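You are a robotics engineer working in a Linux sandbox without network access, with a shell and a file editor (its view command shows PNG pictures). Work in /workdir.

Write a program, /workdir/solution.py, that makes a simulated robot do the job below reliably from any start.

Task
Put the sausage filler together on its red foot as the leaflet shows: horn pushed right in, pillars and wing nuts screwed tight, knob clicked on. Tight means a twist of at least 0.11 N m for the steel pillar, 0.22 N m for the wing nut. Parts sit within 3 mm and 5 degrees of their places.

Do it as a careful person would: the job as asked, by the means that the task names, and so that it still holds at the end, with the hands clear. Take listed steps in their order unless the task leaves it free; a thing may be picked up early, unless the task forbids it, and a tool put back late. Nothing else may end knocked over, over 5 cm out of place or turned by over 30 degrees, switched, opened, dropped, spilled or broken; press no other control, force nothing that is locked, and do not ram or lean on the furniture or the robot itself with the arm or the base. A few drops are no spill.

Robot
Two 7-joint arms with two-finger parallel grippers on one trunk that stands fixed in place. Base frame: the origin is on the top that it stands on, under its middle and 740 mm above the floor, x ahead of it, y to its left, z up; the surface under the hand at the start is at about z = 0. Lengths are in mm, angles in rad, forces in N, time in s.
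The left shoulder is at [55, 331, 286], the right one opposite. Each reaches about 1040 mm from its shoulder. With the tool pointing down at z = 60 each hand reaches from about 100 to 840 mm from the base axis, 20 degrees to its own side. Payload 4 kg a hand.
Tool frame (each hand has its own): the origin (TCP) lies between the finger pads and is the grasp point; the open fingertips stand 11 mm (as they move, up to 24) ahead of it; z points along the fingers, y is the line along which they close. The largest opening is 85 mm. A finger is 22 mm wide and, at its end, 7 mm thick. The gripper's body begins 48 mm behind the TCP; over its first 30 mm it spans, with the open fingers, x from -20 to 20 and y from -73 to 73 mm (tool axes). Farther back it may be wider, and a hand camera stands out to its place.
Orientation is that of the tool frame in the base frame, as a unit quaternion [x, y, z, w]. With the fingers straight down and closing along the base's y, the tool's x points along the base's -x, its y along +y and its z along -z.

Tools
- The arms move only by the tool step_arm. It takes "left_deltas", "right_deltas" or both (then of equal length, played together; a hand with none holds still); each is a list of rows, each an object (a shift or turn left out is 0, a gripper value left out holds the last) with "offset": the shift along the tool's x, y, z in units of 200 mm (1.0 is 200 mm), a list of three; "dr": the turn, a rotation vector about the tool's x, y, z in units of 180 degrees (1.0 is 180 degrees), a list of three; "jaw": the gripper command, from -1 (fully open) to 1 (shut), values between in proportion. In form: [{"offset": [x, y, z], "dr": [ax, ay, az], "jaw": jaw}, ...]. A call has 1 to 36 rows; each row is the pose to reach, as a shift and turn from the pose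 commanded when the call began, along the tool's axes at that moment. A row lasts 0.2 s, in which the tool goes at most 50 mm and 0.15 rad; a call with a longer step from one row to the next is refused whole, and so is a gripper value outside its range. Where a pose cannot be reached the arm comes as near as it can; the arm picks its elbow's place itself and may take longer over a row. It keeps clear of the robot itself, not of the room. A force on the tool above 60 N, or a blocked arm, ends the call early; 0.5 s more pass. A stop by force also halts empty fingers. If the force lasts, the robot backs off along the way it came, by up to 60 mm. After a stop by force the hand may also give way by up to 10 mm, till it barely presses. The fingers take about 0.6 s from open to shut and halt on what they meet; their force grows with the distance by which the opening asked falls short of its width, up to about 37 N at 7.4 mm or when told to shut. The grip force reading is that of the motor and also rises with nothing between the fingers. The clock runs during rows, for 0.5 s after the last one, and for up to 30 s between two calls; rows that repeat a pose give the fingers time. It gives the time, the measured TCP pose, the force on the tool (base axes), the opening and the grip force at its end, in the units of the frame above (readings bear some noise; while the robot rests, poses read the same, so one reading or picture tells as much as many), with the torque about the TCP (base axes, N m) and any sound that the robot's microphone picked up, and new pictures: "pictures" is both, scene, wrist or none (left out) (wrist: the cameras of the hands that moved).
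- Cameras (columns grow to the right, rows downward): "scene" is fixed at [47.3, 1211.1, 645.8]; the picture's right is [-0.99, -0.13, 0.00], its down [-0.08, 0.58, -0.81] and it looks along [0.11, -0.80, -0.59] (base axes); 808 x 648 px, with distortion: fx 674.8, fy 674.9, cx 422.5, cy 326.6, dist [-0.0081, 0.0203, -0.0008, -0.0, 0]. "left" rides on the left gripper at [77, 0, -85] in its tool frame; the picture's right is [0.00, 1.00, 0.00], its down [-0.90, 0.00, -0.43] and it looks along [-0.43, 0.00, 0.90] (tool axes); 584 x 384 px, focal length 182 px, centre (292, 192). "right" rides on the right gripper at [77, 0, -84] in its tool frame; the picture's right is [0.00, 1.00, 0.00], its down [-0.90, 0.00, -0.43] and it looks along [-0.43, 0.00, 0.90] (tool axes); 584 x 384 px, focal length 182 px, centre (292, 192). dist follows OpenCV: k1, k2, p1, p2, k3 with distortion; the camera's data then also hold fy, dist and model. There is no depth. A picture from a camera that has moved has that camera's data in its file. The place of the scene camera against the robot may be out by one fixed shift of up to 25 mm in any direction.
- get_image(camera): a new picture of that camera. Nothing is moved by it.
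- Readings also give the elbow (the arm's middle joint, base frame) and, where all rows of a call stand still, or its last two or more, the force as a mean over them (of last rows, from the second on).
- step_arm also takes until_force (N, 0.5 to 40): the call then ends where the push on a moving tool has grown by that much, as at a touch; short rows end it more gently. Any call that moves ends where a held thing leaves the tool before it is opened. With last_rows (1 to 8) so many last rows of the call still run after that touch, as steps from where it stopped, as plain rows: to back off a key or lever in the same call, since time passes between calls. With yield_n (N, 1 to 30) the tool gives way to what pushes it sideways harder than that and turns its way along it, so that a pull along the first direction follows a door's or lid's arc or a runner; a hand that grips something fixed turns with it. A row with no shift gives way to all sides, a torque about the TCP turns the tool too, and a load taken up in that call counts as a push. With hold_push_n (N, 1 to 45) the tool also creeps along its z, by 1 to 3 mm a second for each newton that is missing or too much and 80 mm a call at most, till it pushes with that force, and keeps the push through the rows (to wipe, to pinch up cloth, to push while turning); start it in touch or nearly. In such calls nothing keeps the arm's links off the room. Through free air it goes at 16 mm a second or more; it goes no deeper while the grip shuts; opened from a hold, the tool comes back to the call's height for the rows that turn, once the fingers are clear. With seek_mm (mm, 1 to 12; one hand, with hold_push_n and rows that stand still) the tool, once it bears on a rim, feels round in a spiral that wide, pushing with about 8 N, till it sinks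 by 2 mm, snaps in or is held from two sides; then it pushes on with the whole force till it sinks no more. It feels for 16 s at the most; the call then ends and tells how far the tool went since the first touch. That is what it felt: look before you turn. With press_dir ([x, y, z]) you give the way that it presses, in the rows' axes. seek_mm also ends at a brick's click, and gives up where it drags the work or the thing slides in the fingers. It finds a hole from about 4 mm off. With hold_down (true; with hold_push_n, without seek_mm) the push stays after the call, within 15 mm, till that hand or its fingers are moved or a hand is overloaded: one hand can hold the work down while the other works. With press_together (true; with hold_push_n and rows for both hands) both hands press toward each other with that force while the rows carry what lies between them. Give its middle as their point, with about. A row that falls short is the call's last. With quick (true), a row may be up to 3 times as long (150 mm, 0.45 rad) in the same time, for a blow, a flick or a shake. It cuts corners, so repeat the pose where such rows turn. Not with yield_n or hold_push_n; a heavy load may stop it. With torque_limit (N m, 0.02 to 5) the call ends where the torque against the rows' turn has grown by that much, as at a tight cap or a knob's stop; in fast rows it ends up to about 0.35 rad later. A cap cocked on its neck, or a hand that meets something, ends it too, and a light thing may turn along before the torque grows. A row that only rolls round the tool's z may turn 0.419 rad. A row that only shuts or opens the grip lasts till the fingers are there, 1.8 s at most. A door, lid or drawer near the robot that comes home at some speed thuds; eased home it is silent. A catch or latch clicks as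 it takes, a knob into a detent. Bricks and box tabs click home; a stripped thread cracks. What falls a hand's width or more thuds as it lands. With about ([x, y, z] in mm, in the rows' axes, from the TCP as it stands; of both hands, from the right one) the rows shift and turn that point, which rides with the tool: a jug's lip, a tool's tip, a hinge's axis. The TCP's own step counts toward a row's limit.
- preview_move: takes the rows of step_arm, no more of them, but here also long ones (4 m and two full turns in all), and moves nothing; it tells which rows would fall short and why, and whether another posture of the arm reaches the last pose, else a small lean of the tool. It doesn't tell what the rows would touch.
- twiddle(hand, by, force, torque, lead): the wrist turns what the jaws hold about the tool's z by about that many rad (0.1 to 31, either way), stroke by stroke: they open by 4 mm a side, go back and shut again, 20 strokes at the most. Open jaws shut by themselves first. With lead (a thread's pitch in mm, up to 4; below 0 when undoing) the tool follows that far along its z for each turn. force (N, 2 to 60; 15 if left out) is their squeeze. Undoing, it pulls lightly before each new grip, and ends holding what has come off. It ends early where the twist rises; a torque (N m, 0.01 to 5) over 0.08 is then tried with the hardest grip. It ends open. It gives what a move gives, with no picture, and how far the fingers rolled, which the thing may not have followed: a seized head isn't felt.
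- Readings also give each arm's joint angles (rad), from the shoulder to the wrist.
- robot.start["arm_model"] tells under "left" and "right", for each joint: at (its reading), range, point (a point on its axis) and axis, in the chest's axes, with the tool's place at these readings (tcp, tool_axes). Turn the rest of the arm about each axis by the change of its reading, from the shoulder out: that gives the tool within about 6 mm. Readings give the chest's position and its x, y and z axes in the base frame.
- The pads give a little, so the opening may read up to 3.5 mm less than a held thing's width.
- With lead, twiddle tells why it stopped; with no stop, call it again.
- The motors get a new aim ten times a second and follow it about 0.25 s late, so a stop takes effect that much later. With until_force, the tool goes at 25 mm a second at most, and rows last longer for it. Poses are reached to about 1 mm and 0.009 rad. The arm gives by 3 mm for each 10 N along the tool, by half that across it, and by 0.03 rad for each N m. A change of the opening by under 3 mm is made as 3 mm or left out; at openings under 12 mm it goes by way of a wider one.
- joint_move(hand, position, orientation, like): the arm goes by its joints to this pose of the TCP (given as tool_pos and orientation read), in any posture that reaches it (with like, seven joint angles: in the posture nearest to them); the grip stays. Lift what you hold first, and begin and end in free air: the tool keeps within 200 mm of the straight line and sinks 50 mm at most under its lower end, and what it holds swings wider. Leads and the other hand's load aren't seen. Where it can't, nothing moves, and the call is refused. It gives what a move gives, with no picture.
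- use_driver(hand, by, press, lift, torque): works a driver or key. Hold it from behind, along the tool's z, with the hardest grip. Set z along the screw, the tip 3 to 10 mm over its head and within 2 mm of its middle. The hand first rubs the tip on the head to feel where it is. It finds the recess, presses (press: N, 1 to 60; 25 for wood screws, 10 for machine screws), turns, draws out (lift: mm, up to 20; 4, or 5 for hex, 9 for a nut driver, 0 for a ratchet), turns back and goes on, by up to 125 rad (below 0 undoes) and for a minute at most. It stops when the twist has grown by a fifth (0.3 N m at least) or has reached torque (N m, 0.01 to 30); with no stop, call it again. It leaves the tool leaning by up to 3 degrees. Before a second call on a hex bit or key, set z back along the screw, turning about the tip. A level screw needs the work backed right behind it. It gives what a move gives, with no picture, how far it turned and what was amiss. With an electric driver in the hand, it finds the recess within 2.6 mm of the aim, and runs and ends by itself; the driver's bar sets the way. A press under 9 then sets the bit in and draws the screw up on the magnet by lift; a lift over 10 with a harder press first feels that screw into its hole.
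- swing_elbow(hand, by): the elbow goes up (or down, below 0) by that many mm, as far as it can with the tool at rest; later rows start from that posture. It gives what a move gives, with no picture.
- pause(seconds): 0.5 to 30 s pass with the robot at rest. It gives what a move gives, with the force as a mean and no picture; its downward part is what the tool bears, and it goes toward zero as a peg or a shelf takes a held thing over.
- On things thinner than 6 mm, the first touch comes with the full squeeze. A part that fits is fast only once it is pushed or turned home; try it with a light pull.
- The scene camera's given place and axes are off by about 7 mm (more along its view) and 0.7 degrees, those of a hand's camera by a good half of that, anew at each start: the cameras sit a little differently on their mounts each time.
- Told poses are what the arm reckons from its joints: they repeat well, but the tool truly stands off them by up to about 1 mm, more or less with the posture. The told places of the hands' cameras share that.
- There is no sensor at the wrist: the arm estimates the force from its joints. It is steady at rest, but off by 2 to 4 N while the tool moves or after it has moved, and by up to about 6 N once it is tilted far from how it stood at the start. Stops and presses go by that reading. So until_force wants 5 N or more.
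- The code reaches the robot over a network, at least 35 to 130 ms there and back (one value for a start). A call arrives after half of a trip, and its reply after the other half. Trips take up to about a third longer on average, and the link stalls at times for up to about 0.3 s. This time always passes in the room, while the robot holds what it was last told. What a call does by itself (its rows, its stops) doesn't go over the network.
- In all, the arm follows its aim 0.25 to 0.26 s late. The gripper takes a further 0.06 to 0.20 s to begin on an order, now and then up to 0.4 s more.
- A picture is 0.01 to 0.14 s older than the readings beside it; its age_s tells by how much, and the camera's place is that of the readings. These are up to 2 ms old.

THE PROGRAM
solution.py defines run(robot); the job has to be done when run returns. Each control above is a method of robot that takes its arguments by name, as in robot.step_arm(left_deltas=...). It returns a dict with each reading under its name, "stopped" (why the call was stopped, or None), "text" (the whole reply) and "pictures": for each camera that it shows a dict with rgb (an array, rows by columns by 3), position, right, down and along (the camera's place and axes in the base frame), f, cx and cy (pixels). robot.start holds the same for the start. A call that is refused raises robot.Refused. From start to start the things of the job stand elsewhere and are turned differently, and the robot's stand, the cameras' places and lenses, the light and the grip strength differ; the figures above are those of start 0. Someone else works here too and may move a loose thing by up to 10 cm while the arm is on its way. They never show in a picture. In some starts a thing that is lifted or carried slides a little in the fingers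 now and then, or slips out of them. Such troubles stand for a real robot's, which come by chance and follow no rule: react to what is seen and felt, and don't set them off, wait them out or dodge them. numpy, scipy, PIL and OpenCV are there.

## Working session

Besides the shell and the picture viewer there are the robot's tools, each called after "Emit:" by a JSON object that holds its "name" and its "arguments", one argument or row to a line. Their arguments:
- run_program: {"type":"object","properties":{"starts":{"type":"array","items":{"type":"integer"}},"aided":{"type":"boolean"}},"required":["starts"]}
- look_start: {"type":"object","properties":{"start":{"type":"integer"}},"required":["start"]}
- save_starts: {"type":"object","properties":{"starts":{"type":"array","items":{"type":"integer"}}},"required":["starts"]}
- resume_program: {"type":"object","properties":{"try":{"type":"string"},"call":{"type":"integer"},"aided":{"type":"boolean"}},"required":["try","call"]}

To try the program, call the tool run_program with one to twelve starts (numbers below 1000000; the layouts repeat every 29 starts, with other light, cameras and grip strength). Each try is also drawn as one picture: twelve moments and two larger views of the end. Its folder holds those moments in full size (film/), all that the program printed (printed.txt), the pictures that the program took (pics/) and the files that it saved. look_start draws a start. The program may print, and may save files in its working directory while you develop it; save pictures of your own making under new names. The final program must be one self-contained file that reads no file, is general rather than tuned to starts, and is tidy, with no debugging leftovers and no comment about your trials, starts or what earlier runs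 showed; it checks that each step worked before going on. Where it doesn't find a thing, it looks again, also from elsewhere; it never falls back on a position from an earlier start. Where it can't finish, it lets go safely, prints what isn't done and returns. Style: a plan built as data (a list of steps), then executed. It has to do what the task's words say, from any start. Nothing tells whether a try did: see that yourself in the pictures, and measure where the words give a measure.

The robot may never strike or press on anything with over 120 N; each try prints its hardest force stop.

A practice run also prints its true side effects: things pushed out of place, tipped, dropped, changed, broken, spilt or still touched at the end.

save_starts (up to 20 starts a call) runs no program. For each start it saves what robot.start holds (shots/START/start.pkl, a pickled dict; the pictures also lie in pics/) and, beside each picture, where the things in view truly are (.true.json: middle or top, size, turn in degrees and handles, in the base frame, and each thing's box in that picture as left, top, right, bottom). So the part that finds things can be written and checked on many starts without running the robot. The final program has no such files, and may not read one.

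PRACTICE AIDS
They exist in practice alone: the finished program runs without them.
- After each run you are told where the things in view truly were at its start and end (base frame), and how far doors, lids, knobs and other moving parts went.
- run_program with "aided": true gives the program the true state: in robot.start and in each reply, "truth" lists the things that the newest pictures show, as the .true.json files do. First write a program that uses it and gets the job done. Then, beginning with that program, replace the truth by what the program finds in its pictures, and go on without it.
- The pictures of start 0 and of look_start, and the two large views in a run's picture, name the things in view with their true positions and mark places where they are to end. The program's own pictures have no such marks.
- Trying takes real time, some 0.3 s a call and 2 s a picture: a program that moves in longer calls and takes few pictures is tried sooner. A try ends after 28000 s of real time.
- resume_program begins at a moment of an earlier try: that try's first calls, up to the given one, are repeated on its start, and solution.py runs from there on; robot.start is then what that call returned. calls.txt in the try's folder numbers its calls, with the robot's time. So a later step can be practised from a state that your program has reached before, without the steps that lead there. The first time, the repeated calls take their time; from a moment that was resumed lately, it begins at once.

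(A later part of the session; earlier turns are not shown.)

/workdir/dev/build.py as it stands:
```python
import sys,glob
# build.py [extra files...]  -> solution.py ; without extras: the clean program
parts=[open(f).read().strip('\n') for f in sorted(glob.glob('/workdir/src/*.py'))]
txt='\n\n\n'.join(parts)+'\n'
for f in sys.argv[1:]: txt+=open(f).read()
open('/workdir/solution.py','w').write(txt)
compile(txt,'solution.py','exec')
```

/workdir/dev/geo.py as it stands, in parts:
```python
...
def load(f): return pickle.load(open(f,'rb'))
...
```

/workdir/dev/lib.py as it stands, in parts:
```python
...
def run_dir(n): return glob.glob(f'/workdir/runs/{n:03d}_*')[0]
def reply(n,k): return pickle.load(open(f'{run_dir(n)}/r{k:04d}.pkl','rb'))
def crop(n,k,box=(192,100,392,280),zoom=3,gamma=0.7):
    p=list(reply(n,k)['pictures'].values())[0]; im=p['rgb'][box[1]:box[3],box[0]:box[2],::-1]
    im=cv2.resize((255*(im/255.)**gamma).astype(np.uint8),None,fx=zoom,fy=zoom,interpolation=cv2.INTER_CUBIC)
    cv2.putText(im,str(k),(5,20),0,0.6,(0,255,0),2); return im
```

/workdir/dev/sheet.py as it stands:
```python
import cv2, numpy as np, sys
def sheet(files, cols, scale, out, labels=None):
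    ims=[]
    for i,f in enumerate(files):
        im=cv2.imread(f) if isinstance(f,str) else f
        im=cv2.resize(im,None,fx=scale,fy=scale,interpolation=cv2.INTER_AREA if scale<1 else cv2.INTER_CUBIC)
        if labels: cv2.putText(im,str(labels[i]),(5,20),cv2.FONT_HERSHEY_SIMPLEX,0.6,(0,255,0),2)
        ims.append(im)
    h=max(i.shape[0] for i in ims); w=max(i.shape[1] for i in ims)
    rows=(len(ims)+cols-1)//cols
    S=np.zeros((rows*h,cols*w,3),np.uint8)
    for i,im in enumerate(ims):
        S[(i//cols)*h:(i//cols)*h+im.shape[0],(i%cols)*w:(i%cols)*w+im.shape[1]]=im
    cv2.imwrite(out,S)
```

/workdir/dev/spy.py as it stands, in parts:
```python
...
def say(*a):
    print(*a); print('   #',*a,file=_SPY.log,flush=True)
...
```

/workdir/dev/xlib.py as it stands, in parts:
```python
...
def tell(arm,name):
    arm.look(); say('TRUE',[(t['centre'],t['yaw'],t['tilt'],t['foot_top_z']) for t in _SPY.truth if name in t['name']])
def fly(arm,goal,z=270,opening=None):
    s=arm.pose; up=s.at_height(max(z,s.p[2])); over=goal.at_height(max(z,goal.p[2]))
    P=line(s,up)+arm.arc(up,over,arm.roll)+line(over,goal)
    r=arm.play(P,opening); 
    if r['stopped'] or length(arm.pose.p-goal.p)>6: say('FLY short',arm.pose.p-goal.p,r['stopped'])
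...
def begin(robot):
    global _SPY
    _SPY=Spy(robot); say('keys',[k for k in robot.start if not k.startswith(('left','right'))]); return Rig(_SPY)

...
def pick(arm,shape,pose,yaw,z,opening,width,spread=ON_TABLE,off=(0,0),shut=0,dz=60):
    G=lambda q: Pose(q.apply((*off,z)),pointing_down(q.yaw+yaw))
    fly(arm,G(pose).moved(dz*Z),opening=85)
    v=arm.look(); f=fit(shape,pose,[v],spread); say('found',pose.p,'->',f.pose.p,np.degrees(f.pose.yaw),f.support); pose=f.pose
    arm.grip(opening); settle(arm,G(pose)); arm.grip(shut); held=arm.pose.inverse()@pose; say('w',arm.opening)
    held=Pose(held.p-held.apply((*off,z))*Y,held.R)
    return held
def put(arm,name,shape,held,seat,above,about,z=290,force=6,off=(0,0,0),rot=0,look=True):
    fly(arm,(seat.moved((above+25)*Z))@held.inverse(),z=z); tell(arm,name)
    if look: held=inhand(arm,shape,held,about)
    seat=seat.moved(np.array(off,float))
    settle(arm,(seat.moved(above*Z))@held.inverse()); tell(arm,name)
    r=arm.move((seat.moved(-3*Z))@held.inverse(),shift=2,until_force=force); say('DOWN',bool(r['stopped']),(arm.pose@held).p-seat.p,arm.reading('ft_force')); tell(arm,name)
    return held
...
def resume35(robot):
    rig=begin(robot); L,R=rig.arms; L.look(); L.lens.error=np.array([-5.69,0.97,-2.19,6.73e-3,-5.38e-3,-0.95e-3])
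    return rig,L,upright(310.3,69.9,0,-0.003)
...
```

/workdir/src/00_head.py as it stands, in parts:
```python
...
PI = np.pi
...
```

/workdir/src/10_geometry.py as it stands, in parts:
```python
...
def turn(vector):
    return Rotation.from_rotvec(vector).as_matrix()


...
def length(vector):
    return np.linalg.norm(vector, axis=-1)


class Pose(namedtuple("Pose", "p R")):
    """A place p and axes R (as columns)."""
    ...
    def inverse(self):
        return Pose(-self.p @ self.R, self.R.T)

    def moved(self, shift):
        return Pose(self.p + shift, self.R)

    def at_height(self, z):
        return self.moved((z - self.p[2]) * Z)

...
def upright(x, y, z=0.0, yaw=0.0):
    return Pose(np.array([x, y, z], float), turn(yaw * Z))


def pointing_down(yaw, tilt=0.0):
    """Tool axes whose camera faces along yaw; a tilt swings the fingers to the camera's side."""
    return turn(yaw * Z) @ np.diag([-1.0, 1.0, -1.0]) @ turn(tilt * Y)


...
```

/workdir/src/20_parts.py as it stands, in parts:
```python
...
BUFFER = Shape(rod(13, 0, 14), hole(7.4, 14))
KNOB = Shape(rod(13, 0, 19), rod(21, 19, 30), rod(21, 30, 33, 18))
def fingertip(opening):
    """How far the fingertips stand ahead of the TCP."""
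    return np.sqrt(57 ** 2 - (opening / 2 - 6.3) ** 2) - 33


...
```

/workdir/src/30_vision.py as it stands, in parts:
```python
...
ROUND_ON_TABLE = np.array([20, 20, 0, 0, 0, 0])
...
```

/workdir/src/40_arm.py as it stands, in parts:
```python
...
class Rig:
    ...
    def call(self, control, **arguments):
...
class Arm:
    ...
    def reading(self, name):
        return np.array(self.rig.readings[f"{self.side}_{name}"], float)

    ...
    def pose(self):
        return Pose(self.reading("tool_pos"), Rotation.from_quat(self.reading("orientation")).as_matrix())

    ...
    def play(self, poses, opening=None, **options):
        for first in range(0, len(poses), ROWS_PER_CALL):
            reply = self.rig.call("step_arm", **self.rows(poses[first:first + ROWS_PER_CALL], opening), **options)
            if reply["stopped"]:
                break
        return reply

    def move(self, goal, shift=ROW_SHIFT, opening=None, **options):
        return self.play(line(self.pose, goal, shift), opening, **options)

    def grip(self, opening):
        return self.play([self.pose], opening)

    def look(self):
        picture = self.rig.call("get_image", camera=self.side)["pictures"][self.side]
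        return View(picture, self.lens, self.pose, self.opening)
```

```bash
cd /workdir
cd dev; python3 -c "
from lib import *
import os
for n in (16,17,19,20):
  for f in sorted(os.listdir(run_dir(n))):
    if f[0]=='r' and f.endswith('pkl'):
        r=reply(n,int(f[1:5])); print(n,f,[(t['centre'],t['yaw'],t['tilt']) for t in r['truth'] if t['name']=='steel pillar'])
" | awk '{k=$0; sub(/^[0-9]+ r[0-9]+.pkl/,"",k); if(k!=p)print; p=k}'
```

```text
16 r0004.pkl [([352.0, 219.0, 88.0], -94.0, 0), ([411.0, 215.0, 88.0], -94.0, 0)]
16 r0020.pkl [([310.0, 7.0, 139.0], -89.0, 0), ([411.0, 215.0, 88.0], -94.0, 0)]
16 r0025.pkl [([312.0, 7.0, 113.0], -90.0, 1), ([411.0, 215.0, 88.0], -94.0, 0)]
16 r0027.pkl [([312.0, 6.0, 110.0], -90.0, 1), ([411.0, 215.0, 88.0], -94.0, 0)]
16 r0029.pkl [([310.0, 8.0, 106.0], -91.0, 0), ([411.0, 215.0, 88.0], -94.0, 0)]
16 r0032.pkl [([310.0, 8.0, 103.0], -85.0, 0), ([411.0, 215.0, 88.0], -94.0, 0)]
16 r0043.pkl [([310.0, 8.0, 103.0], -85.0, 0), ([311.0, 133.0, 139.0], -91.0, 0)]
16 r0048.pkl [([310.0, 8.0, 103.0], -85.0, 0), ([311.0, 132.0, 114.0], -91.0, 0)]
16 r0050.pkl [([310.0, 8.0, 103.0], -85.0, 0), ([310.0, 132.0, 106.0], -91.0, 0)]
16 r0053.pkl [([310.0, 8.0, 103.0], -85.0, 0), ([310.0, 132.0, 102.0], -86.0, 0)]
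20 r0011.pkl [([310.0, 8.0, 102.0], -85.0, 0), ([310.0, 132.0, 102.0], -86.0, 0)]
20 r0013.pkl [([310.0, 8.0, 103.0], -85.0, 0), ([310.0, 132.0, 102.0], -86.0, 0)]
20 r0042.pkl [([310.0, 8.0, 102.0], -90.0, 0), ([310.0, 132.0, 102.0], -86.0, 0)]
```

```bash
cd /workdir && cat > dev/x1.py <<'E'
def run(robot):
    rig,arm,foot=resume35(robot); L,R=rig.arms
    def rep(*a): arm.look(); say(*a,'yaw',round(np.degrees(arm.pose.yaw),1),arm.reading('wrist_torque'),arm.opening,[(t['yaw'],t['foot_top_z']) for t in _SPY.truth if 'steel p' in t['name']])
    rep()
    for t in (0.16,0.22,0.3,0.4,0.55):
        r=rig.call('twiddle',hand='left',by=1,force=20,torque=t,lead=1.25); rep(t,r['text'].split('\n')[-3:])
        if 'crack' in r['text']: break
    arm.grip(0); rep()
    for k in range(8):
        s=arm.pose; r=arm.play([Pose(s.p,s.R@turn(0.06*Z))]*3); rep()
        if 'crack' in r['text']: say('CRACK'); break
E
python3 dev/build.py dev/spy.py dev/xlib.py dev/x1.py; sed -n 50,54p runs/016_start35/calls.txt
```

```text
50 163.3 s get_image
51 222.7 s twiddle
52 258.8 s twiddle
53 258.8 s get_image
54 259.8 s step_arm
```

Emit:
{"name": "resume_program", "arguments": {
  "try": "016_start35",
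  "call": 31,
  "aided": true
}}

```text
start 35: the program ran to its end; ended at 206 s after 30 calls; force stops 0; side effects: wj pillar0 is still touched; picture: runs/027_start35/film.png
truly, at the start (base frame, mm): orange seal ring middle [350.0, -174.0, 4.0], turned -66.0 degrees; steel barrel middle [182.0, 3.0, 45.0], turned -58.0 degrees; white piston middle [350.0, -59.0, 66.0], turned -83.0 degrees; red crossbar middle [224.0, 185.0, 7.0], turned 80.0 degrees; rubber buffer middle [431.0, 51.0, 7.0], turned -4.0 degrees; white filling horn middle [270.0, 323.0, 13.0], turned -125.0 degrees; steel pillar middle [352.0, 219.0, 88.0], turned -94.0 degrees; steel pillar middle [411.0, 215.0, 88.0], turned -94.0 degrees; wing nut middle [173.0, 397.0, 11.0], turned 56.0 degrees; wing nut middle [374.0, 378.0, 11.0], turned 58.0 degrees; wooden push knob middle [457.0, -257.0, 17.0], turned 73.0 degrees; pillar block middle [381.0, 217.0, 13.0], turned -4.0 degrees; sausage filler leaflet middle [575.0, 25.0, 133.0], turned -90.0 degrees; green resistor block middle [364.0, -296.0, 11.0], turned -87.0 degrees; clear front panel middle [372.0, 525.0, 112.0], turned 90.0 degrees; notched end panel middle [412.0, 525.0, 112.0], turned 90.0 degrees
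truly, at the end (base frame, mm): orange seal ring middle [350.0, -174.0, 4.0], turned -66.0 degrees; steel barrel middle [182.0, 3.0, 45.0], turned -58.0 degrees; white piston middle [350.0, -59.0, 66.0], turned -83.0 degrees; red crossbar middle [224.0, 185.0, 7.0], turned 80.0 degrees; rubber buffer middle [431.0, 51.0, 7.0], turned -4.0 degrees; white filling horn middle [270.0, 323.0, 13.0], turned -125.0 degrees; steel pillar middle [310.0, 8.0, 102.0], turned -90.0 degrees; steel pillar middle [411.0, 215.0, 88.0], turned -94.0 degrees; wing nut middle [173.0, 397.0, 11.0], turned 56.0 degrees; wing nut middle [374.0, 378.0, 11.0], turned 58.0 degrees; wooden push knob middle [457.0, -257.0, 17.0], turned 73.0 degrees; pillar block middle [381.0, 217.0, 13.0], turned -4.0 degrees; sausage filler leaflet middle [575.0, 25.0, 133.0], turned -90.0 degrees; blue link middle [302.0, -297.0, 8.0], turned -87.0 degrees; green resistor block middle [364.0, -296.0, 11.0], turned -87.0 degrees; blue link middle [240.0, -295.0, 8.0], turned -94.0 degrees
keys ['stopped', 'text', 't', 'chest position', 'chest axes', 'fingers rolled', 'strokes', 'truth', 'pictures', 'arm_model']
yaw 65.4 [-0.2   0.06 -0.23] 26.0 [(-85.0, [30.0, 175.0]), (-94.0, [16.0, 161.0])]
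0.16 ['fingers rolled: 0.017', 'strokes: 2', 'stopped: the twist at the wrist rose to the torque asked for'] yaw 62.5 [-0.09 -0.09 -0.11] 26.0 [(-88.0, [30.0, 175.0]), (-94.0, [16.0, 161.0])]
0.22 ['fingers rolled: 0.035', 'strokes: 2', 'stopped: the twist at the wrist rose to the torque asked for'] yaw 58.7 [-0.22 -0.05  0.02] 26.0 [(-90.0, [30.0, 175.0]), (-94.0, [16.0, 161.0])]
0.3 ['fingers rolled: 0.017', 'strokes: 2', 'stopped: the twist at the wrist rose to the torque asked for'] yaw 57.6 [-0.2  -0.17 -0.21] 26.0 [(-90.0, [30.0, 175.0]), (-94.0, [16.0, 161.0])]
0.4 ['fingers rolled: 0.017', 'strokes: 2', 'stopped: the twist at the wrist rose to the torque asked for'] yaw 57.0 [-0.13  0.19 -0.07] 26.0 [(-90.0, [30.0, 175.0]), (-94.0, [16.0, 161.0])]
0.55 ['chest axes: [[1.0, 0.0, 0.0], [0.0, 1.0, 0.0], [0.0, 0.0, 1.0]]', 'fingers rolled: 0.995', 'strokes: 1'] yaw -0.8 [ 0.01 -0.04 -0.12] 26.0 [(-90.0, [30.0, 175.0]), (-94.0, [16.0, 161.0])]
yaw -0.7 [ 0.12 -0.03 -0.1 ] 16.8 [(-90.0, [30.0, 175.0]), (-94.0, [16.0, 161.0])]
yaw -2.7 [-0.03 -0.07  0.45] 17.2 [(-90.0, [30.0, 175.0]), (-94.0, [16.0, 161.0])]
yaw -6.5 [ 0.01 -0.39  0.36] 17.7 [(-90.0, [30.0, 175.0]), (-94.0, [16.0, 161.0])]
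yaw -10.2 [ 0.08 -0.05  0.26] 17.9 [(-90.0, [30.0, 175.0]), (-94.0, [16.0, 161.0])]
yaw -13.6 [-0.09 -0.13  0.2 ] 18.4 [(-90.0, [30.0, 175.0]), (-94.0, [16.0, 161.0])]
yaw -16.9 [ 0.07 -0.13  0.23] 18.9 [(-90.0, [30.0, 175.0]), (-94.0, [16.0, 161.0])]
yaw -20.3 [0.07 0.15 0.25] 19.1 [(-90.0, [30.0, 175.0]), (-94.0, [16.0, 161.0])]
yaw -24.2 [ 0.33 -0.27  0.17] 19.1 [(-90.0, [30.0, 175.0]), (-94.0, [16.0, 161.0])]
yaw -27.7 [ 0.56 -0.13  0.13] 19.1 [(-90.0, [30.0, 175.0]), (-94.0, [16.0, 161.0])]
```

```bash
cd /workdir
cat > dev/x1.py <<'E'
def run(robot):
    rig,arm,foot=resume35(robot); L,R=rig.arms
    arm.grip(48); arm.move(arm.pose.moved(80*Z))
    held=pick(arm,BUFFER,upright(431,51),0,fingertip(26)+2,44,26,spread=ROUND_ON_TABLE,dz=50)
    held=put(arm,'buffer',BUFFER,held,foot@upright(0,0,168),46,(0,0,7),z=330,force=8)
    arm.grip(36); tell(arm,'buffer'); arm.move(arm.pose.moved(100*Z)); tell(arm,'buffer')
    fly(L,Pose(np.array([250,600,420.]),pointing_down(1)),z=420); arm=R
    held=pick(arm,KNOB,upright(457,-257),0,fingertip(42)+17,62,42,spread=ROUND_ON_TABLE)
    held=put(arm,'knob',KNOB,held,foot@upright(0,0,190),24,(0,0,25),z=330,force=8)
    for f in (15,25,35):
        r=arm.play([arm.pose]*8,hold_push_n=f); say(f,(arm.pose@held).p); tell(arm,'knob')
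        if 'click' in r['text']: break
    r=arm.move(arm.pose.moved(10*Z),shift=1,until_force=5+f); tell(arm,'knob'); tell(arm,'piston')
E
python3 dev/build.py dev/spy.py dev/xlib.py dev/x1.py; tail -1 runs/026_start35/calls.txt
```

```text
306 922.7 s get_image
```

Emit:
{"name": "resume_program", "arguments": {
  "try": "026_start35",
  "call": 306,
  "aided": true
}}

```text
start 35: the program ran to its end; ended at 977 s after 49 calls; force stops 0; side effects: wj push is still touched; picture: runs/028_start35/film.png
truly, at the start (base frame, mm): orange seal ring middle [350.0, -174.0, 4.0], turned -66.0 degrees; steel barrel middle [182.0, 3.0, 45.0], turned -58.0 degrees; white piston middle [350.0, -59.0, 66.0], turned -83.0 degrees; red crossbar middle [224.0, 185.0, 7.0], turned 80.0 degrees; rubber buffer middle [431.0, 51.0, 7.0], turned -4.0 degrees; white filling horn middle [270.0, 323.0, 13.0], turned -125.0 degrees; steel pillar middle [352.0, 219.0, 88.0], turned -94.0 degrees; steel pillar middle [411.0, 215.0, 88.0], turned -94.0 degrees; wing nut middle [173.0, 397.0, 11.0], turned 56.0 degrees; wing nut middle [374.0, 378.0, 11.0], turned 58.0 degrees; wooden push knob middle [457.0, -257.0, 17.0], turned 73.0 degrees; pillar block middle [381.0, 217.0, 13.0], turned -4.0 degrees; sausage filler leaflet middle [575.0, 25.0, 133.0], turned -90.0 degrees; green resistor block middle [364.0, -296.0, 11.0], turned -87.0 degrees; clear front panel middle [372.0, 525.0, 112.0], turned 90.0 degrees; notched end panel middle [412.0, 525.0, 112.0], turned 90.0 degrees
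truly, at the end (base frame, mm): 
keys ['stopped', 'text', 't', 'chest position', 'chest axes', 'taken', 'truth', 'pictures', 'arm_model']
found [431.  51.   0.] -> [431.84  51.94   0.  ] -0.0 0.6351518410206769
settle err [-0.04 -0.24  0.2 ] [4. 8. 0.]
w 17.9
FLY short [-5.86  2.2  -4.1 ] None
TRUE [([305.0, 72.0, 242.0], -5.0, 1, [235.0, 249.0])]
held [ 0.31 -0.05 25.4 ] -> [ 0.5  -0.09 25.43] [ -0.03 -16.65  -0.01] 0.2557484407765054
settle err [ 0.62 -0.23 -0.02] [-0.02 -2.65  0.99]
TRUE [([311.0, 69.0, 221.0], -5.0, 1, [214.0, 228.0])]
DOWN True [ 0.64 -0.33 38.77] [ 0.  -0.4  1.8]
TRUE [([311.0, 69.0, 214.0], -5.0, 1, [207.0, 221.0])]
TRUE [([393.0, 32.0, 21.0], -92.0, 15, [10.0, 32.0])]
TRUE [([393.0, 32.0, 21.0], -92.0, 15, [10.0, 32.0])]
found [ 457. -257.    0.] -> [ 455.27 -257.35    0.  ] -0.0 0.5446060860844355
settle err [-0.07 -0.45  0.43] [ 0. -8.  0.]
w 42.1
TRUE [([457.0, -257.0, 17.0], 73.0, 0, [0.0, 33.0])]
held [ 0.05  0.   39.6 ] -> [ 1.35 -0.08 39.44] [-0.05 40.16  0.73] 0.3471952050189925
settle err [0.55 0.02 0.64] [6.07 6.16 2.42]
TRUE [([457.0, -257.0, 17.0], 73.0, 0, [0.0, 33.0])]
DOWN True [ 0.8   0.48 15.55] [ 0.7 -0.7  0.4]
TRUE [([457.0, -257.0, 17.0], 73.0, 0, [0.0, 33.0])]
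15 [310.28  71.08 191.95]
TRUE [([457.0, -257.0, 17.0], 73.0, 0, [0.0, 33.0])]
25 [310.92  71.82 186.55]
TRUE [([457.0, -257.0, 17.0], 73.0, 0, [0.0, 33.0])]
35 [312.92  70.38 152.44]
TRUE [([457.0, -257.0, 17.0], 73.0, 0, [0.0, 33.0])]
TRUE [([457.0, -257.0, 17.0], 73.0, 0, [0.0, 33.0])]
TRUE [([309.0, 70.0, 141.0], -83.0, 0, [75.0, 207.0])]
```

```bash
cd /workdir && grep -E "until|hold|heard|short" runs/028_start35/spy.txt | cut -c1-350
```

```text
   # FLY short [-5.86  2.2  -4.1 ] None
18 940.6 step_arm {'left_deltas': 25, 'until_force': 8} p=[311.8, 69.5, 232.2] F=[0.0, -0.4, 1.8] T=[0.21, -0.18, -0.11] w=17.9 g=36.7 q7=2.433 stopped in row 7 (left hand): the force on the tool changed by as much as was asked; the commanded pose now lies on the row's line, as far along as the tool got
20 941.8 step_arm {'left_deltas': 1} p=[311.8, 69.5, 232.1] F=[-0.1, -0.7, 0.7] T=[0.22, -0.21, -0.11] w=35.6 g=0.1 q7=2.433 heard: thud
39 966.8 step_arm {'right_deltas': 14, 'until_force': 8} p=[310.4, 70.3, 245.0] F=[0.7, -0.7, 0.4] T=[-0.05, 0.12, -0.01] w=42.1 g=36.5 q7=1.585 stopped in row 8 (right hand): the force on the tool changed by as much as was asked; the commanded pose now lies on the row's line, as far along as the tool got
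41 969.0 step_arm {'right_deltas': 8, 'hold_push_n': 15} p=[309.5, 71.0, 231.4] F=[-3.3, -1.8, 14.3] T=[-0.34, 0.23, 0.1] w=42.1 g=34.7 q7=1.567 heard: snap
43 971.2 step_arm {'right_deltas': 8, 'hold_push_n': 25} p=[309.9, 71.5, 226.0] F=[-2.2, -2.9, 22.1] T=[-0.29, 0.18, 0.15] w=41.6 g=35.1 q7=1.559 
45 974.0 step_arm {'right_deltas': 8, 'hold_push_n': 35} p=[312.3, 70.3, 191.9] F=[-0.7, 0.2, 4.9] T=[-0.19, -0.07, 0.19] w=40.7 g=26.6 q7=1.531 
47 976.9 step_arm {'right_deltas': 11, 'until_force': 40} p=[312.3, 70.0, 200.0] F=[0.3, -0.7, -3.1] T=[-0.02, 0.06, 0.02] w=40.7 g=26.9 q7=1.541 
```

```bash
cd /workdir
cat > dev/x1.py <<'E'
def run(robot):
    rig,arm,foot=resume35(robot); L,R=rig.arms
    arm.grip(48); arm.move(arm.pose.moved(80*Z))
    held=pick(arm,BUFFER,upright(431,51),0,fingertip(26)+2,44,26,spread=ROUND_ON_TABLE,dz=50,shut=24)
    arm.play([arm.pose]*2); say(arm.opening,arm.reading('gripper_force')); arm.look()
    held=put(arm,'buffer',BUFFER,held,foot@upright(0,0,168),46,(0,0,7),z=330,force=6)
    if (arm.pose@held).p[2]>175:
        r=arm.play([arm.pose]*2,hold_push_n=6,seek_mm=3); say((arm.pose@held).p); tell(arm,'buffer')
        r=arm.move((arm.pose@held).at_height(165)@held.inverse(),shift=2,until_force=6); say((arm.pose@held).p); tell(arm,'buffer')
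    arm.grip(36); tell(arm,'buffer'); arm.move(arm.pose.moved(100*Z)); tell(arm,'buffer')
    fly(L,Pose(np.array([250,600,420.]),pointing_down(1)),z=420); arm=R
    held=pick(arm,KNOB,upright(457,-257),0,fingertip(42)+17,62,42,spread=(0.1,0.1,0,0,0,0))
    held=put(arm,'knob',KNOB,held,foot@upright(0,0,190),24,(0,0,25),z=330,force=5,look=False)
    s=arm.pose
    for k in range(10):
        r=arm.play([s.moved(-2*(k+1)*Z)]*2); say(k,(arm.pose@held).p,arm.reading('ft_force'),'snap' in r['text'])
        if arm.reading('ft_force')[2]>17: break
    arm.grip(60); arm.move(arm.pose.moved(60*Z)); tell(arm,'knob')
E
python3 dev/build.py dev/spy.py dev/xlib.py dev/x1.py
```

```text
(no output)
```

Emit:
{"name": "resume_program", "arguments": {
  "try": "026_start35",
  "call": 306,
  "aided": true
}}

```text
start 35: the program ran to its end; ended at 984 s after 53 calls; force stops 0; side effects: none; picture: runs/029_start35/film.png
truly, at the start (base frame, mm): orange seal ring middle [350.0, -174.0, 4.0], turned -66.0 degrees; steel barrel middle [182.0, 3.0, 45.0], turned -58.0 degrees; white piston middle [350.0, -59.0, 66.0], turned -83.0 degrees; red crossbar middle [224.0, 185.0, 7.0], turned 80.0 degrees; rubber buffer middle [431.0, 51.0, 7.0], turned -4.0 degrees; white filling horn middle [270.0, 323.0, 13.0], turned -125.0 degrees; steel pillar middle [352.0, 219.0, 88.0], turned -94.0 degrees; steel pillar middle [411.0, 215.0, 88.0], turned -94.0 degrees; wing nut middle [173.0, 397.0, 11.0], turned 56.0 degrees; wing nut middle [374.0, 378.0, 11.0], turned 58.0 degrees; wooden push knob middle [457.0, -257.0, 17.0], turned 73.0 degrees; pillar block middle [381.0, 217.0, 13.0], turned -4.0 degrees; sausage filler leaflet middle [575.0, 25.0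, 133.0], turned -90.0 degrees; green resistor block middle [364.0, -296.0, 11.0], turned -87.0 degrees; clear front panel middle [372.0, 525.0, 112.0], turned 90.0 degrees; notched end panel middle [412.0, 525.0, 112.0], turned 90.0 degrees
truly, at the end (base frame, mm): orange seal ring middle [309.0, 70.0, 59.0], turned 23.0 degrees; steel barrel middle [310.0, 70.0, 108.0], turned -57.0 degrees; white piston middle [310.0, 70.0, 141.0], turned -82.0 degrees; red crossbar middle [309.0, 70.0, 161.0], turned 90.0 degrees; rubber buffer middle [310.0, 70.0, 175.0], turned -5.0 degrees; white filling horn middle [270.0, 323.0, 13.0], turned -125.0 degrees; steel pillar middle [310.0, 8.0, 102.0], turned -90.0 degrees; steel pillar middle [310.0, 132.0, 102.0], turned -87.0 degrees; wing nut middle [173.0, 397.0, 11.0], turned 56.0 degrees; wing nut middle [310.0, 132.0, 178.0], turned 2.0 degrees; wooden push knob middle [310.0, 70.0, 210.0], turned 73.0 degrees; pillar block middle [380.0, 218.0, 13.0], turned -4.0 degrees; sausage filler leaflet middle [575.0, 25.0, 133.0], turned -90.0 degrees; white back panel middle [332.0, 525.0, 112.0], turned 90.0 degrees; clear front panel middle [372.0, 525.0, 112.0], turned 90.0 degrees; notched end panel middle [412.0, 525.0, 112.0], turned 90.0 degrees
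keys ['stopped', 'text', 't', 'chest position', 'chest axes', 'taken', 'truth', 'pictures', 'arm_model']
found [431.  51.   0.] -> [432.39  51.17   0.  ] -0.0 0.6760150052476057
settle err [ 0.11 -0.07  0.5 ] [ 2.  8. -2.]
w 24.8
24.8 2.1
TRUE [([305.0, 72.0, 243.0], -5.0, 1, [236.0, 251.0])]
held [ 0.86 -0.1  26.  ] -> [ 1.   -0.02 26.21] [ 0.29  6.6  -0.03] 0.4001761552544866
settle err [ 0.73 -0.   -0.52] [-0.27  0.61 -2.96]
TRUE [([310.0, 70.0, 221.0], -5.0, 0, [214.0, 228.0])]
DOWN True [-0.18  0.44 -0.72] [2.4 2.9 2.1]
TRUE [([310.0, 70.0, 175.0], -5.0, 0, [168.0, 182.0])]
TRUE [([310.0, 70.0, 175.0], -5.0, 0, [168.0, 182.0])]
TRUE [([310.0, 70.0, 175.0], -5.0, 0, [168.0, 182.0])]
found [ 457. -257.    0.] -> [ 456.93 -257.03    0.  ] -0.0 0.34163481536894785
settle err [-0.03 -0.07 -0.27] [-2.  2.  2.]
w 42.1
TRUE [([309.0, 71.0, 255.0], 73.0, 0, [238.0, 272.0])]
settle err [-0.37  0.6   0.5 ] [ 4. -2.  7.]
TRUE [([310.0, 71.0, 231.0], 73.0, 0, [215.0, 248.0])]
DOWN True [ 0.13  0.38 14.5 ] [-0.4 -1.1  0.8]
TRUE [([310.0, 70.0, 221.0], 73.0, 1, [204.0, 238.0])]
0 [310.43  70.38 204.6 ] [-0.6 -1.8  4.4] False
1 [310.63  70.36 199.2 ] [ 0.1 -0.8 -0.6] False
2 [310.63  70.28 199.1 ] [-0.1 -0.7 -0.5] False
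3 [309.83  70.68 196.3 ] [ 0.3 -1.6 -0.9] False
4 [310.71  69.86 194.4 ] [-0.2 -0.3  1.2] False
5 [310.58  69.92 194.  ] [-0.6 -0.7  3.7] False
6 [310.81  71.43 192.3 ] [-0.5 -1.5  7.4] True
7 [309.87  71.13 192.3 ] [ 0.5 -2.4 14. ] False
8 [310.36  70.12 190.1 ] [-0.7 -2.5 21.3] False
TRUE [([310.0, 70.0, 210.0], 73.0, 0, [193.0, 226.0])]
```

```bash
cd /workdir && grep -E "until|hold|heard|short" runs/029_start35/spy.txt | cut -c1-350
```

```text
20 945.6 step_arm {'left_deltas': 25, 'until_force': 6} p=[310.8, 70.2, 193.5] F=[2.4, 2.9, 2.1] T=[-0.38, 0.19, -0.09] w=26.0 g=5.1 q7=2.416 stopped in row 25 (left hand): the force on the tool changed by as much as was asked; the commanded pose now lies on the row's line, as far along as the tool got
40 971.5 step_arm {'right_deltas': 14, 'until_force': 5} p=[310.5, 70.2, 243.6] F=[-0.4, -1.1, 0.8] T=[-0.07, -0.05, 0.09] w=42.1 g=36.6 q7=1.623 stopped in row 8 (right hand): the force on the tool changed by as much as was asked; the commanded pose now lies on the row's line, as far along as the tool got
48 979.9 step_arm {'right_deltas': 2} p=[310.8, 71.2, 231.4] F=[-0.5, -1.5, 7.4] T=[0.17, -0.02, 0.07] w=42.1 g=36.8 q7=1.616 heard: snap
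```

```bash
cd /workdir
cat > dev/x2.py <<'E'
def run(robot):
    rig=begin(robot); L,R=rig.arms
    park=lambda a: fly(a,Pose(np.array([250,a.outward*600,420.]),pointing_down(a.outward*PI/2)),z=400)
    park(L)
    for arm,n in ((R,11),(L,14)):
        for k in range(n):
            g=Pose(np.array([310+25*(-1)**k,arm.outward*(60*k-30),330.]),pointing_down(arm.outward*PI/2))
            if k==0: fly(arm,g,z=330)
            else: arm.move(g)
            if length(arm.pose.p-g.p)>5: say('short',k,arm.pose.p-g.p)
            arm.look()
        if arm is R: park(R)
E
python3 dev/build.py dev/spy.py dev/xlib.py dev/x2.py; df -h /workdir | tail -1
```

```text
/dev/vda        252G  2.1G   80G   3% /
```

Emit:
{"name": "run_program", "arguments": {
  "starts": [29,30],
  "aided": true
}}

```text
start 29: the program ran to its end; ended at 44 s after 53 calls; force stops 0; side effects: none; picture: runs/030_start29/film.png
truly, at the start (base frame, mm): orange seal ring middle [115.0, 222.0, 4.0], turned 111.0 degrees; steel barrel middle [213.0, 356.0, 45.0], turned -95.0 degrees; white piston middle [280.0, 203.0, 66.0], turned 38.0 degrees; red crossbar middle [429.0, 511.0, 7.0], turned 95.0 degrees; rubber buffer middle [421.0, 165.0, 7.0], turned 131.0 degrees; white filling horn middle [266.0, 751.0, 13.0], turned -110.0 degrees; steel pillar middle [285.0, 622.0, 88.0], turned -77.0 degrees; steel pillar middle [344.0, 636.0, 88.0], turned -77.0 degrees; wing nut middle [96.0, 805.0, 11.0], turned 90.0 degrees; wing nut middle [174.0, 720.0, 11.0], turned -165.0 degrees; wooden push knob middle [375.0, 313.0, 17.0], turned 147.0 degrees; blue link middle [357.0, 20.0, 8.0], turned -94.0 degrees; green resistor block middle [364.0, 104.0, 11.0], turned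 -87.0 degrees; blue link middle [295.0, 23.0, 8.0], turned -89.0 degrees; blue link middle [302.0, 103.0, 8.0], turned -87.0 degrees; blue link middle [235.0, 20.0, 8.0], turned -87.0 degrees
truly, at the end (base frame, mm): orange seal ring middle [115.0, 222.0, 4.0], turned 111.0 degrees; steel barrel middle [213.0, 356.0, 45.0], turned -95.0 degrees; white piston middle [280.0, 203.0, 66.0], turned 38.0 degrees; red crossbar middle [429.0, 511.0, 7.0], turned 95.0 degrees; rubber buffer middle [421.0, 165.0, 7.0], turned 131.0 degrees; white filling horn middle [266.0, 751.0, 13.0], turned -110.0 degrees; steel pillar middle [285.0, 622.0, 88.0], turned -77.0 degrees; steel pillar middle [344.0, 636.0, 88.0], turned -77.0 degrees; wing nut middle [96.0, 805.0, 11.0], turned 90.0 degrees; wing nut middle [174.0, 720.0, 11.0], turned -165.0 degrees; wooden push knob middle [375.0, 313.0, 17.0], turned 147.0 degrees; white back panel middle [332.0, 925.0, 112.0], turned 90.0 degrees; clear front panel middle [372.0, 925.0, 112.0], turned 90.0 degrees; notched end panel middle [412.0, 925.0, 112.0], turned 90.0 degrees; notched end panel middle [452.0, 925.0, 112.0], turned 90.0 degrees; pillar block middle [314.0, 629.0, 13.0], turned 13.0 degrees
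keys ['stopped', 'text', 't', 'chest position', 'chest axes', 'truth', 'pictures', 'arm_model']

start 30: the program ran to its end; ended at 45 s after 52 calls; force stops 0; side effects: none; picture: runs/030_start30/film.png
truly, at the start (base frame, mm): orange seal ring middle [0.0, 122.0, 4.0], turned 0.0 degrees; steel barrel middle [121.0, 202.0, 45.0], turned -163.0 degrees; white piston middle [192.0, -74.0, 66.0], turned 173.0 degrees; red crossbar middle [201.0, 394.0, 7.0], turned 62.0 degrees; rubber buffer middle [159.0, 129.0, 7.0], turned 118.0 degrees; white filling horn middle [411.0, 208.0, 13.0], turned -164.0 degrees; steel pillar middle [277.0, 185.0, 88.0], turned -125.0 degrees; steel pillar middle [326.0, 150.0, 88.0], turned -125.0 degrees; wing nut middle [333.0, 392.0, 11.0], turned -125.0 degrees; wing nut middle [514.0, 204.0, 11.0], turned 133.0 degrees; wooden push knob middle [124.0, -209.0, 17.0], turned 108.0 degrees; white back panel middle [535.0, 349.0, 112.0], turned 45.0 degrees; clear front panel middle [563.0, 321.0, 112.0], turned 45.0 degrees; notched end panel middle [592.0, 292.0, 112.0], turned 45.0 degrees; sausage filler leaflet middle [395.0, -181.0, 133.0], turned -137.0 degrees; notched end panel middle [620.0, 264.0, 112.0], turned 45.0 degrees
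truly, at the end (base frame, mm): orange seal ring middle [0.0, 122.0, 4.0], turned 0.0 degrees; steel barrel middle [121.0, 202.0, 45.0], turned -163.0 degrees; white piston middle [192.0, -74.0, 66.0], turned 173.0 degrees; red crossbar middle [201.0, 394.0, 7.0], turned 62.0 degrees; rubber buffer middle [159.0, 129.0, 7.0], turned 118.0 degrees; white filling horn middle [411.0, 208.0, 13.0], turned -164.0 degrees; steel pillar middle [277.0, 185.0, 88.0], turned -125.0 degrees; steel pillar middle [326.0, 150.0, 88.0], turned -125.0 degrees; wing nut middle [333.0, 392.0, 11.0], turned -125.0 degrees; wing nut middle [514.0, 204.0, 11.0], turned 133.0 degrees; wooden push knob middle [124.0, -209.0, 17.0], turned 108.0 degrees
keys ['stopped', 'text', 't', 'chest position', 'chest axes', 'truth', 'pictures', 'arm_model']
FLY short [49.9 61.7 10.9] None
short 0 [49.9 61.7 10.9]
```

```bash
cd /workdir; du -sh runs/03[01]*; cd dev; python3 -c "
from lib import *
import os
n=30
ks=[int(f[1:5]) for f in sorted(os.listdir(run_dir(n))) if f.endswith('pkl') and f[0]=='r'];print(ks)
sheet([crop(n,k,(0,0,584,384),1,0.8) for k in ks[::2][1:]],3,0.8,'out/a.png')
"
```

```text
35M	runs/030_start29
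35M	runs/030_start30
[3, 5, 7, 9, 11, 13, 15, 17, 19, 21, 23, 26, 28, 30, 32, 34, 36, 38, 40, 42, 44, 46, 48, 50, 52]
```

View /workdir/dev/out/a.png

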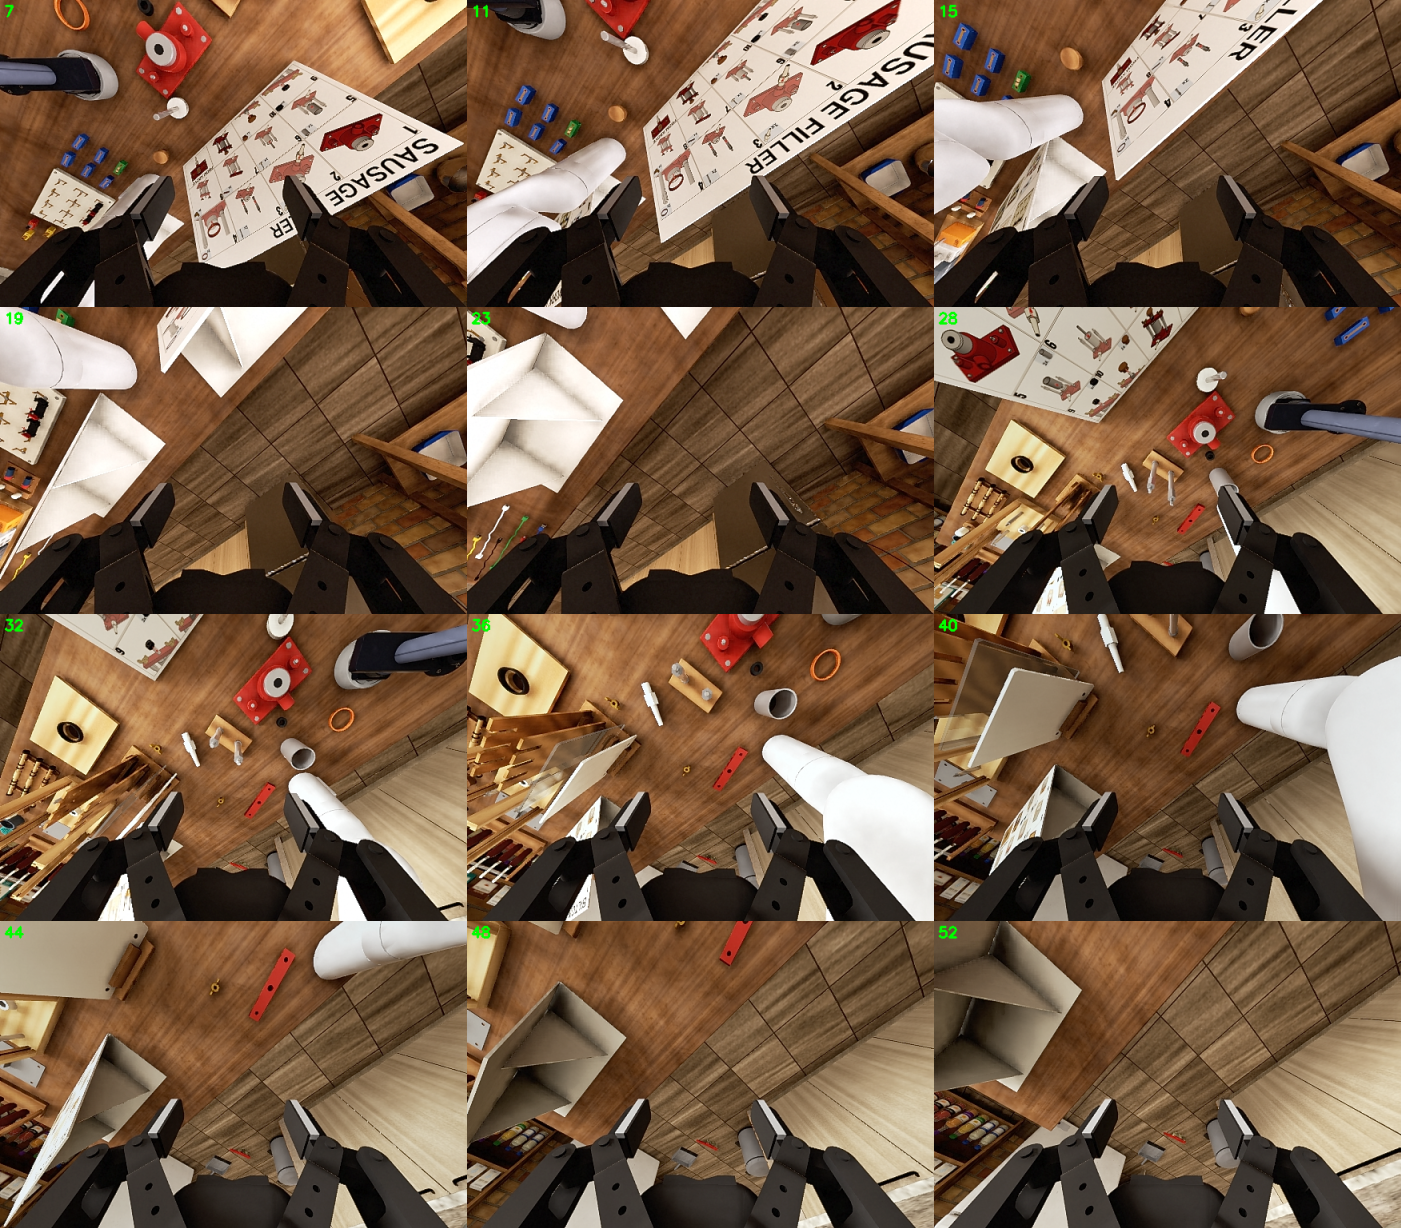

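```bash
cd /workdir && grep -B3 -A1 "FLY" runs/030_start30/spy.txt | cut -c1-600; python3 - <<'E'
import pickle
s=pickle.load(open('runs/030_start30/start.pkl','rb'))
print(s['text'][:1500])
E
```

```text
23 None get_image {'camera': 'right'}   taken
24 22.8 step_arm {'right_deltas': 6} p=[248.9, -601.2, 420.3] F=[-0.2, 1.5, -1.3] T=[-0.23, 0.17, 0.02] w=85.2 g=0.0 q7=2.227 
25 28.0 step_arm {'left_deltas': 22} p=[384.9, 31.7, 340.9] F=[-0.3, -0.5, -1.0] T=[0.14, 0.06, 0.09] w=85.2 g=0.0 q7=0.215 left hand out of reach, approached as far as the arm can: row 20 (row 20: joint 1 at its end (1 is at the shoulder); short by 37.0 mm and 0.0 rad)
   # FLY short [49.9 61.7 10.9] None
   # short 0 [49.9 61.7 10.9]
t: 0.0
left_tool_pos: [399.4, 369.4, 352.4]
left_orientation: [-0.001, 1.0, 0.0, 0.001]
left_ft_force: [0.0, 0.0, 0.0]
left_wrist_torque: [0.0, 0.0, 0.0]
left_width: 85.2
left_gripper_force: 0.0
left_joint angles: [1.869, -0.572, 1.326, 1.667, 0.555, 1.62, 2.585]
left_elbow: [135.0, 540.0, 642.8]
right_tool_pos: [376.3, -3.9, 365.4]
right_orientation: [0.0, 1.0, 0.0, 0.001]
right_ft_force: [0.0, 0.0, 0.0]
right_wrist_torque: [0.0, 0.0, 0.0]
right_width: 85.2
right_gripper_force: 0.1
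right_joint angles: [0.827, 0.339, 0.045, 1.258, -0.014, 1.546, 2.356]
right_elbow: [158.0, -231.2, 683.2]
chest position: [-0.0, -0.0, 285.8]
chest axes: [[1.0, 0.0, 0.0], [0.0, 1.0, 0.0], [0.0, 0.0, 1.0]]
```

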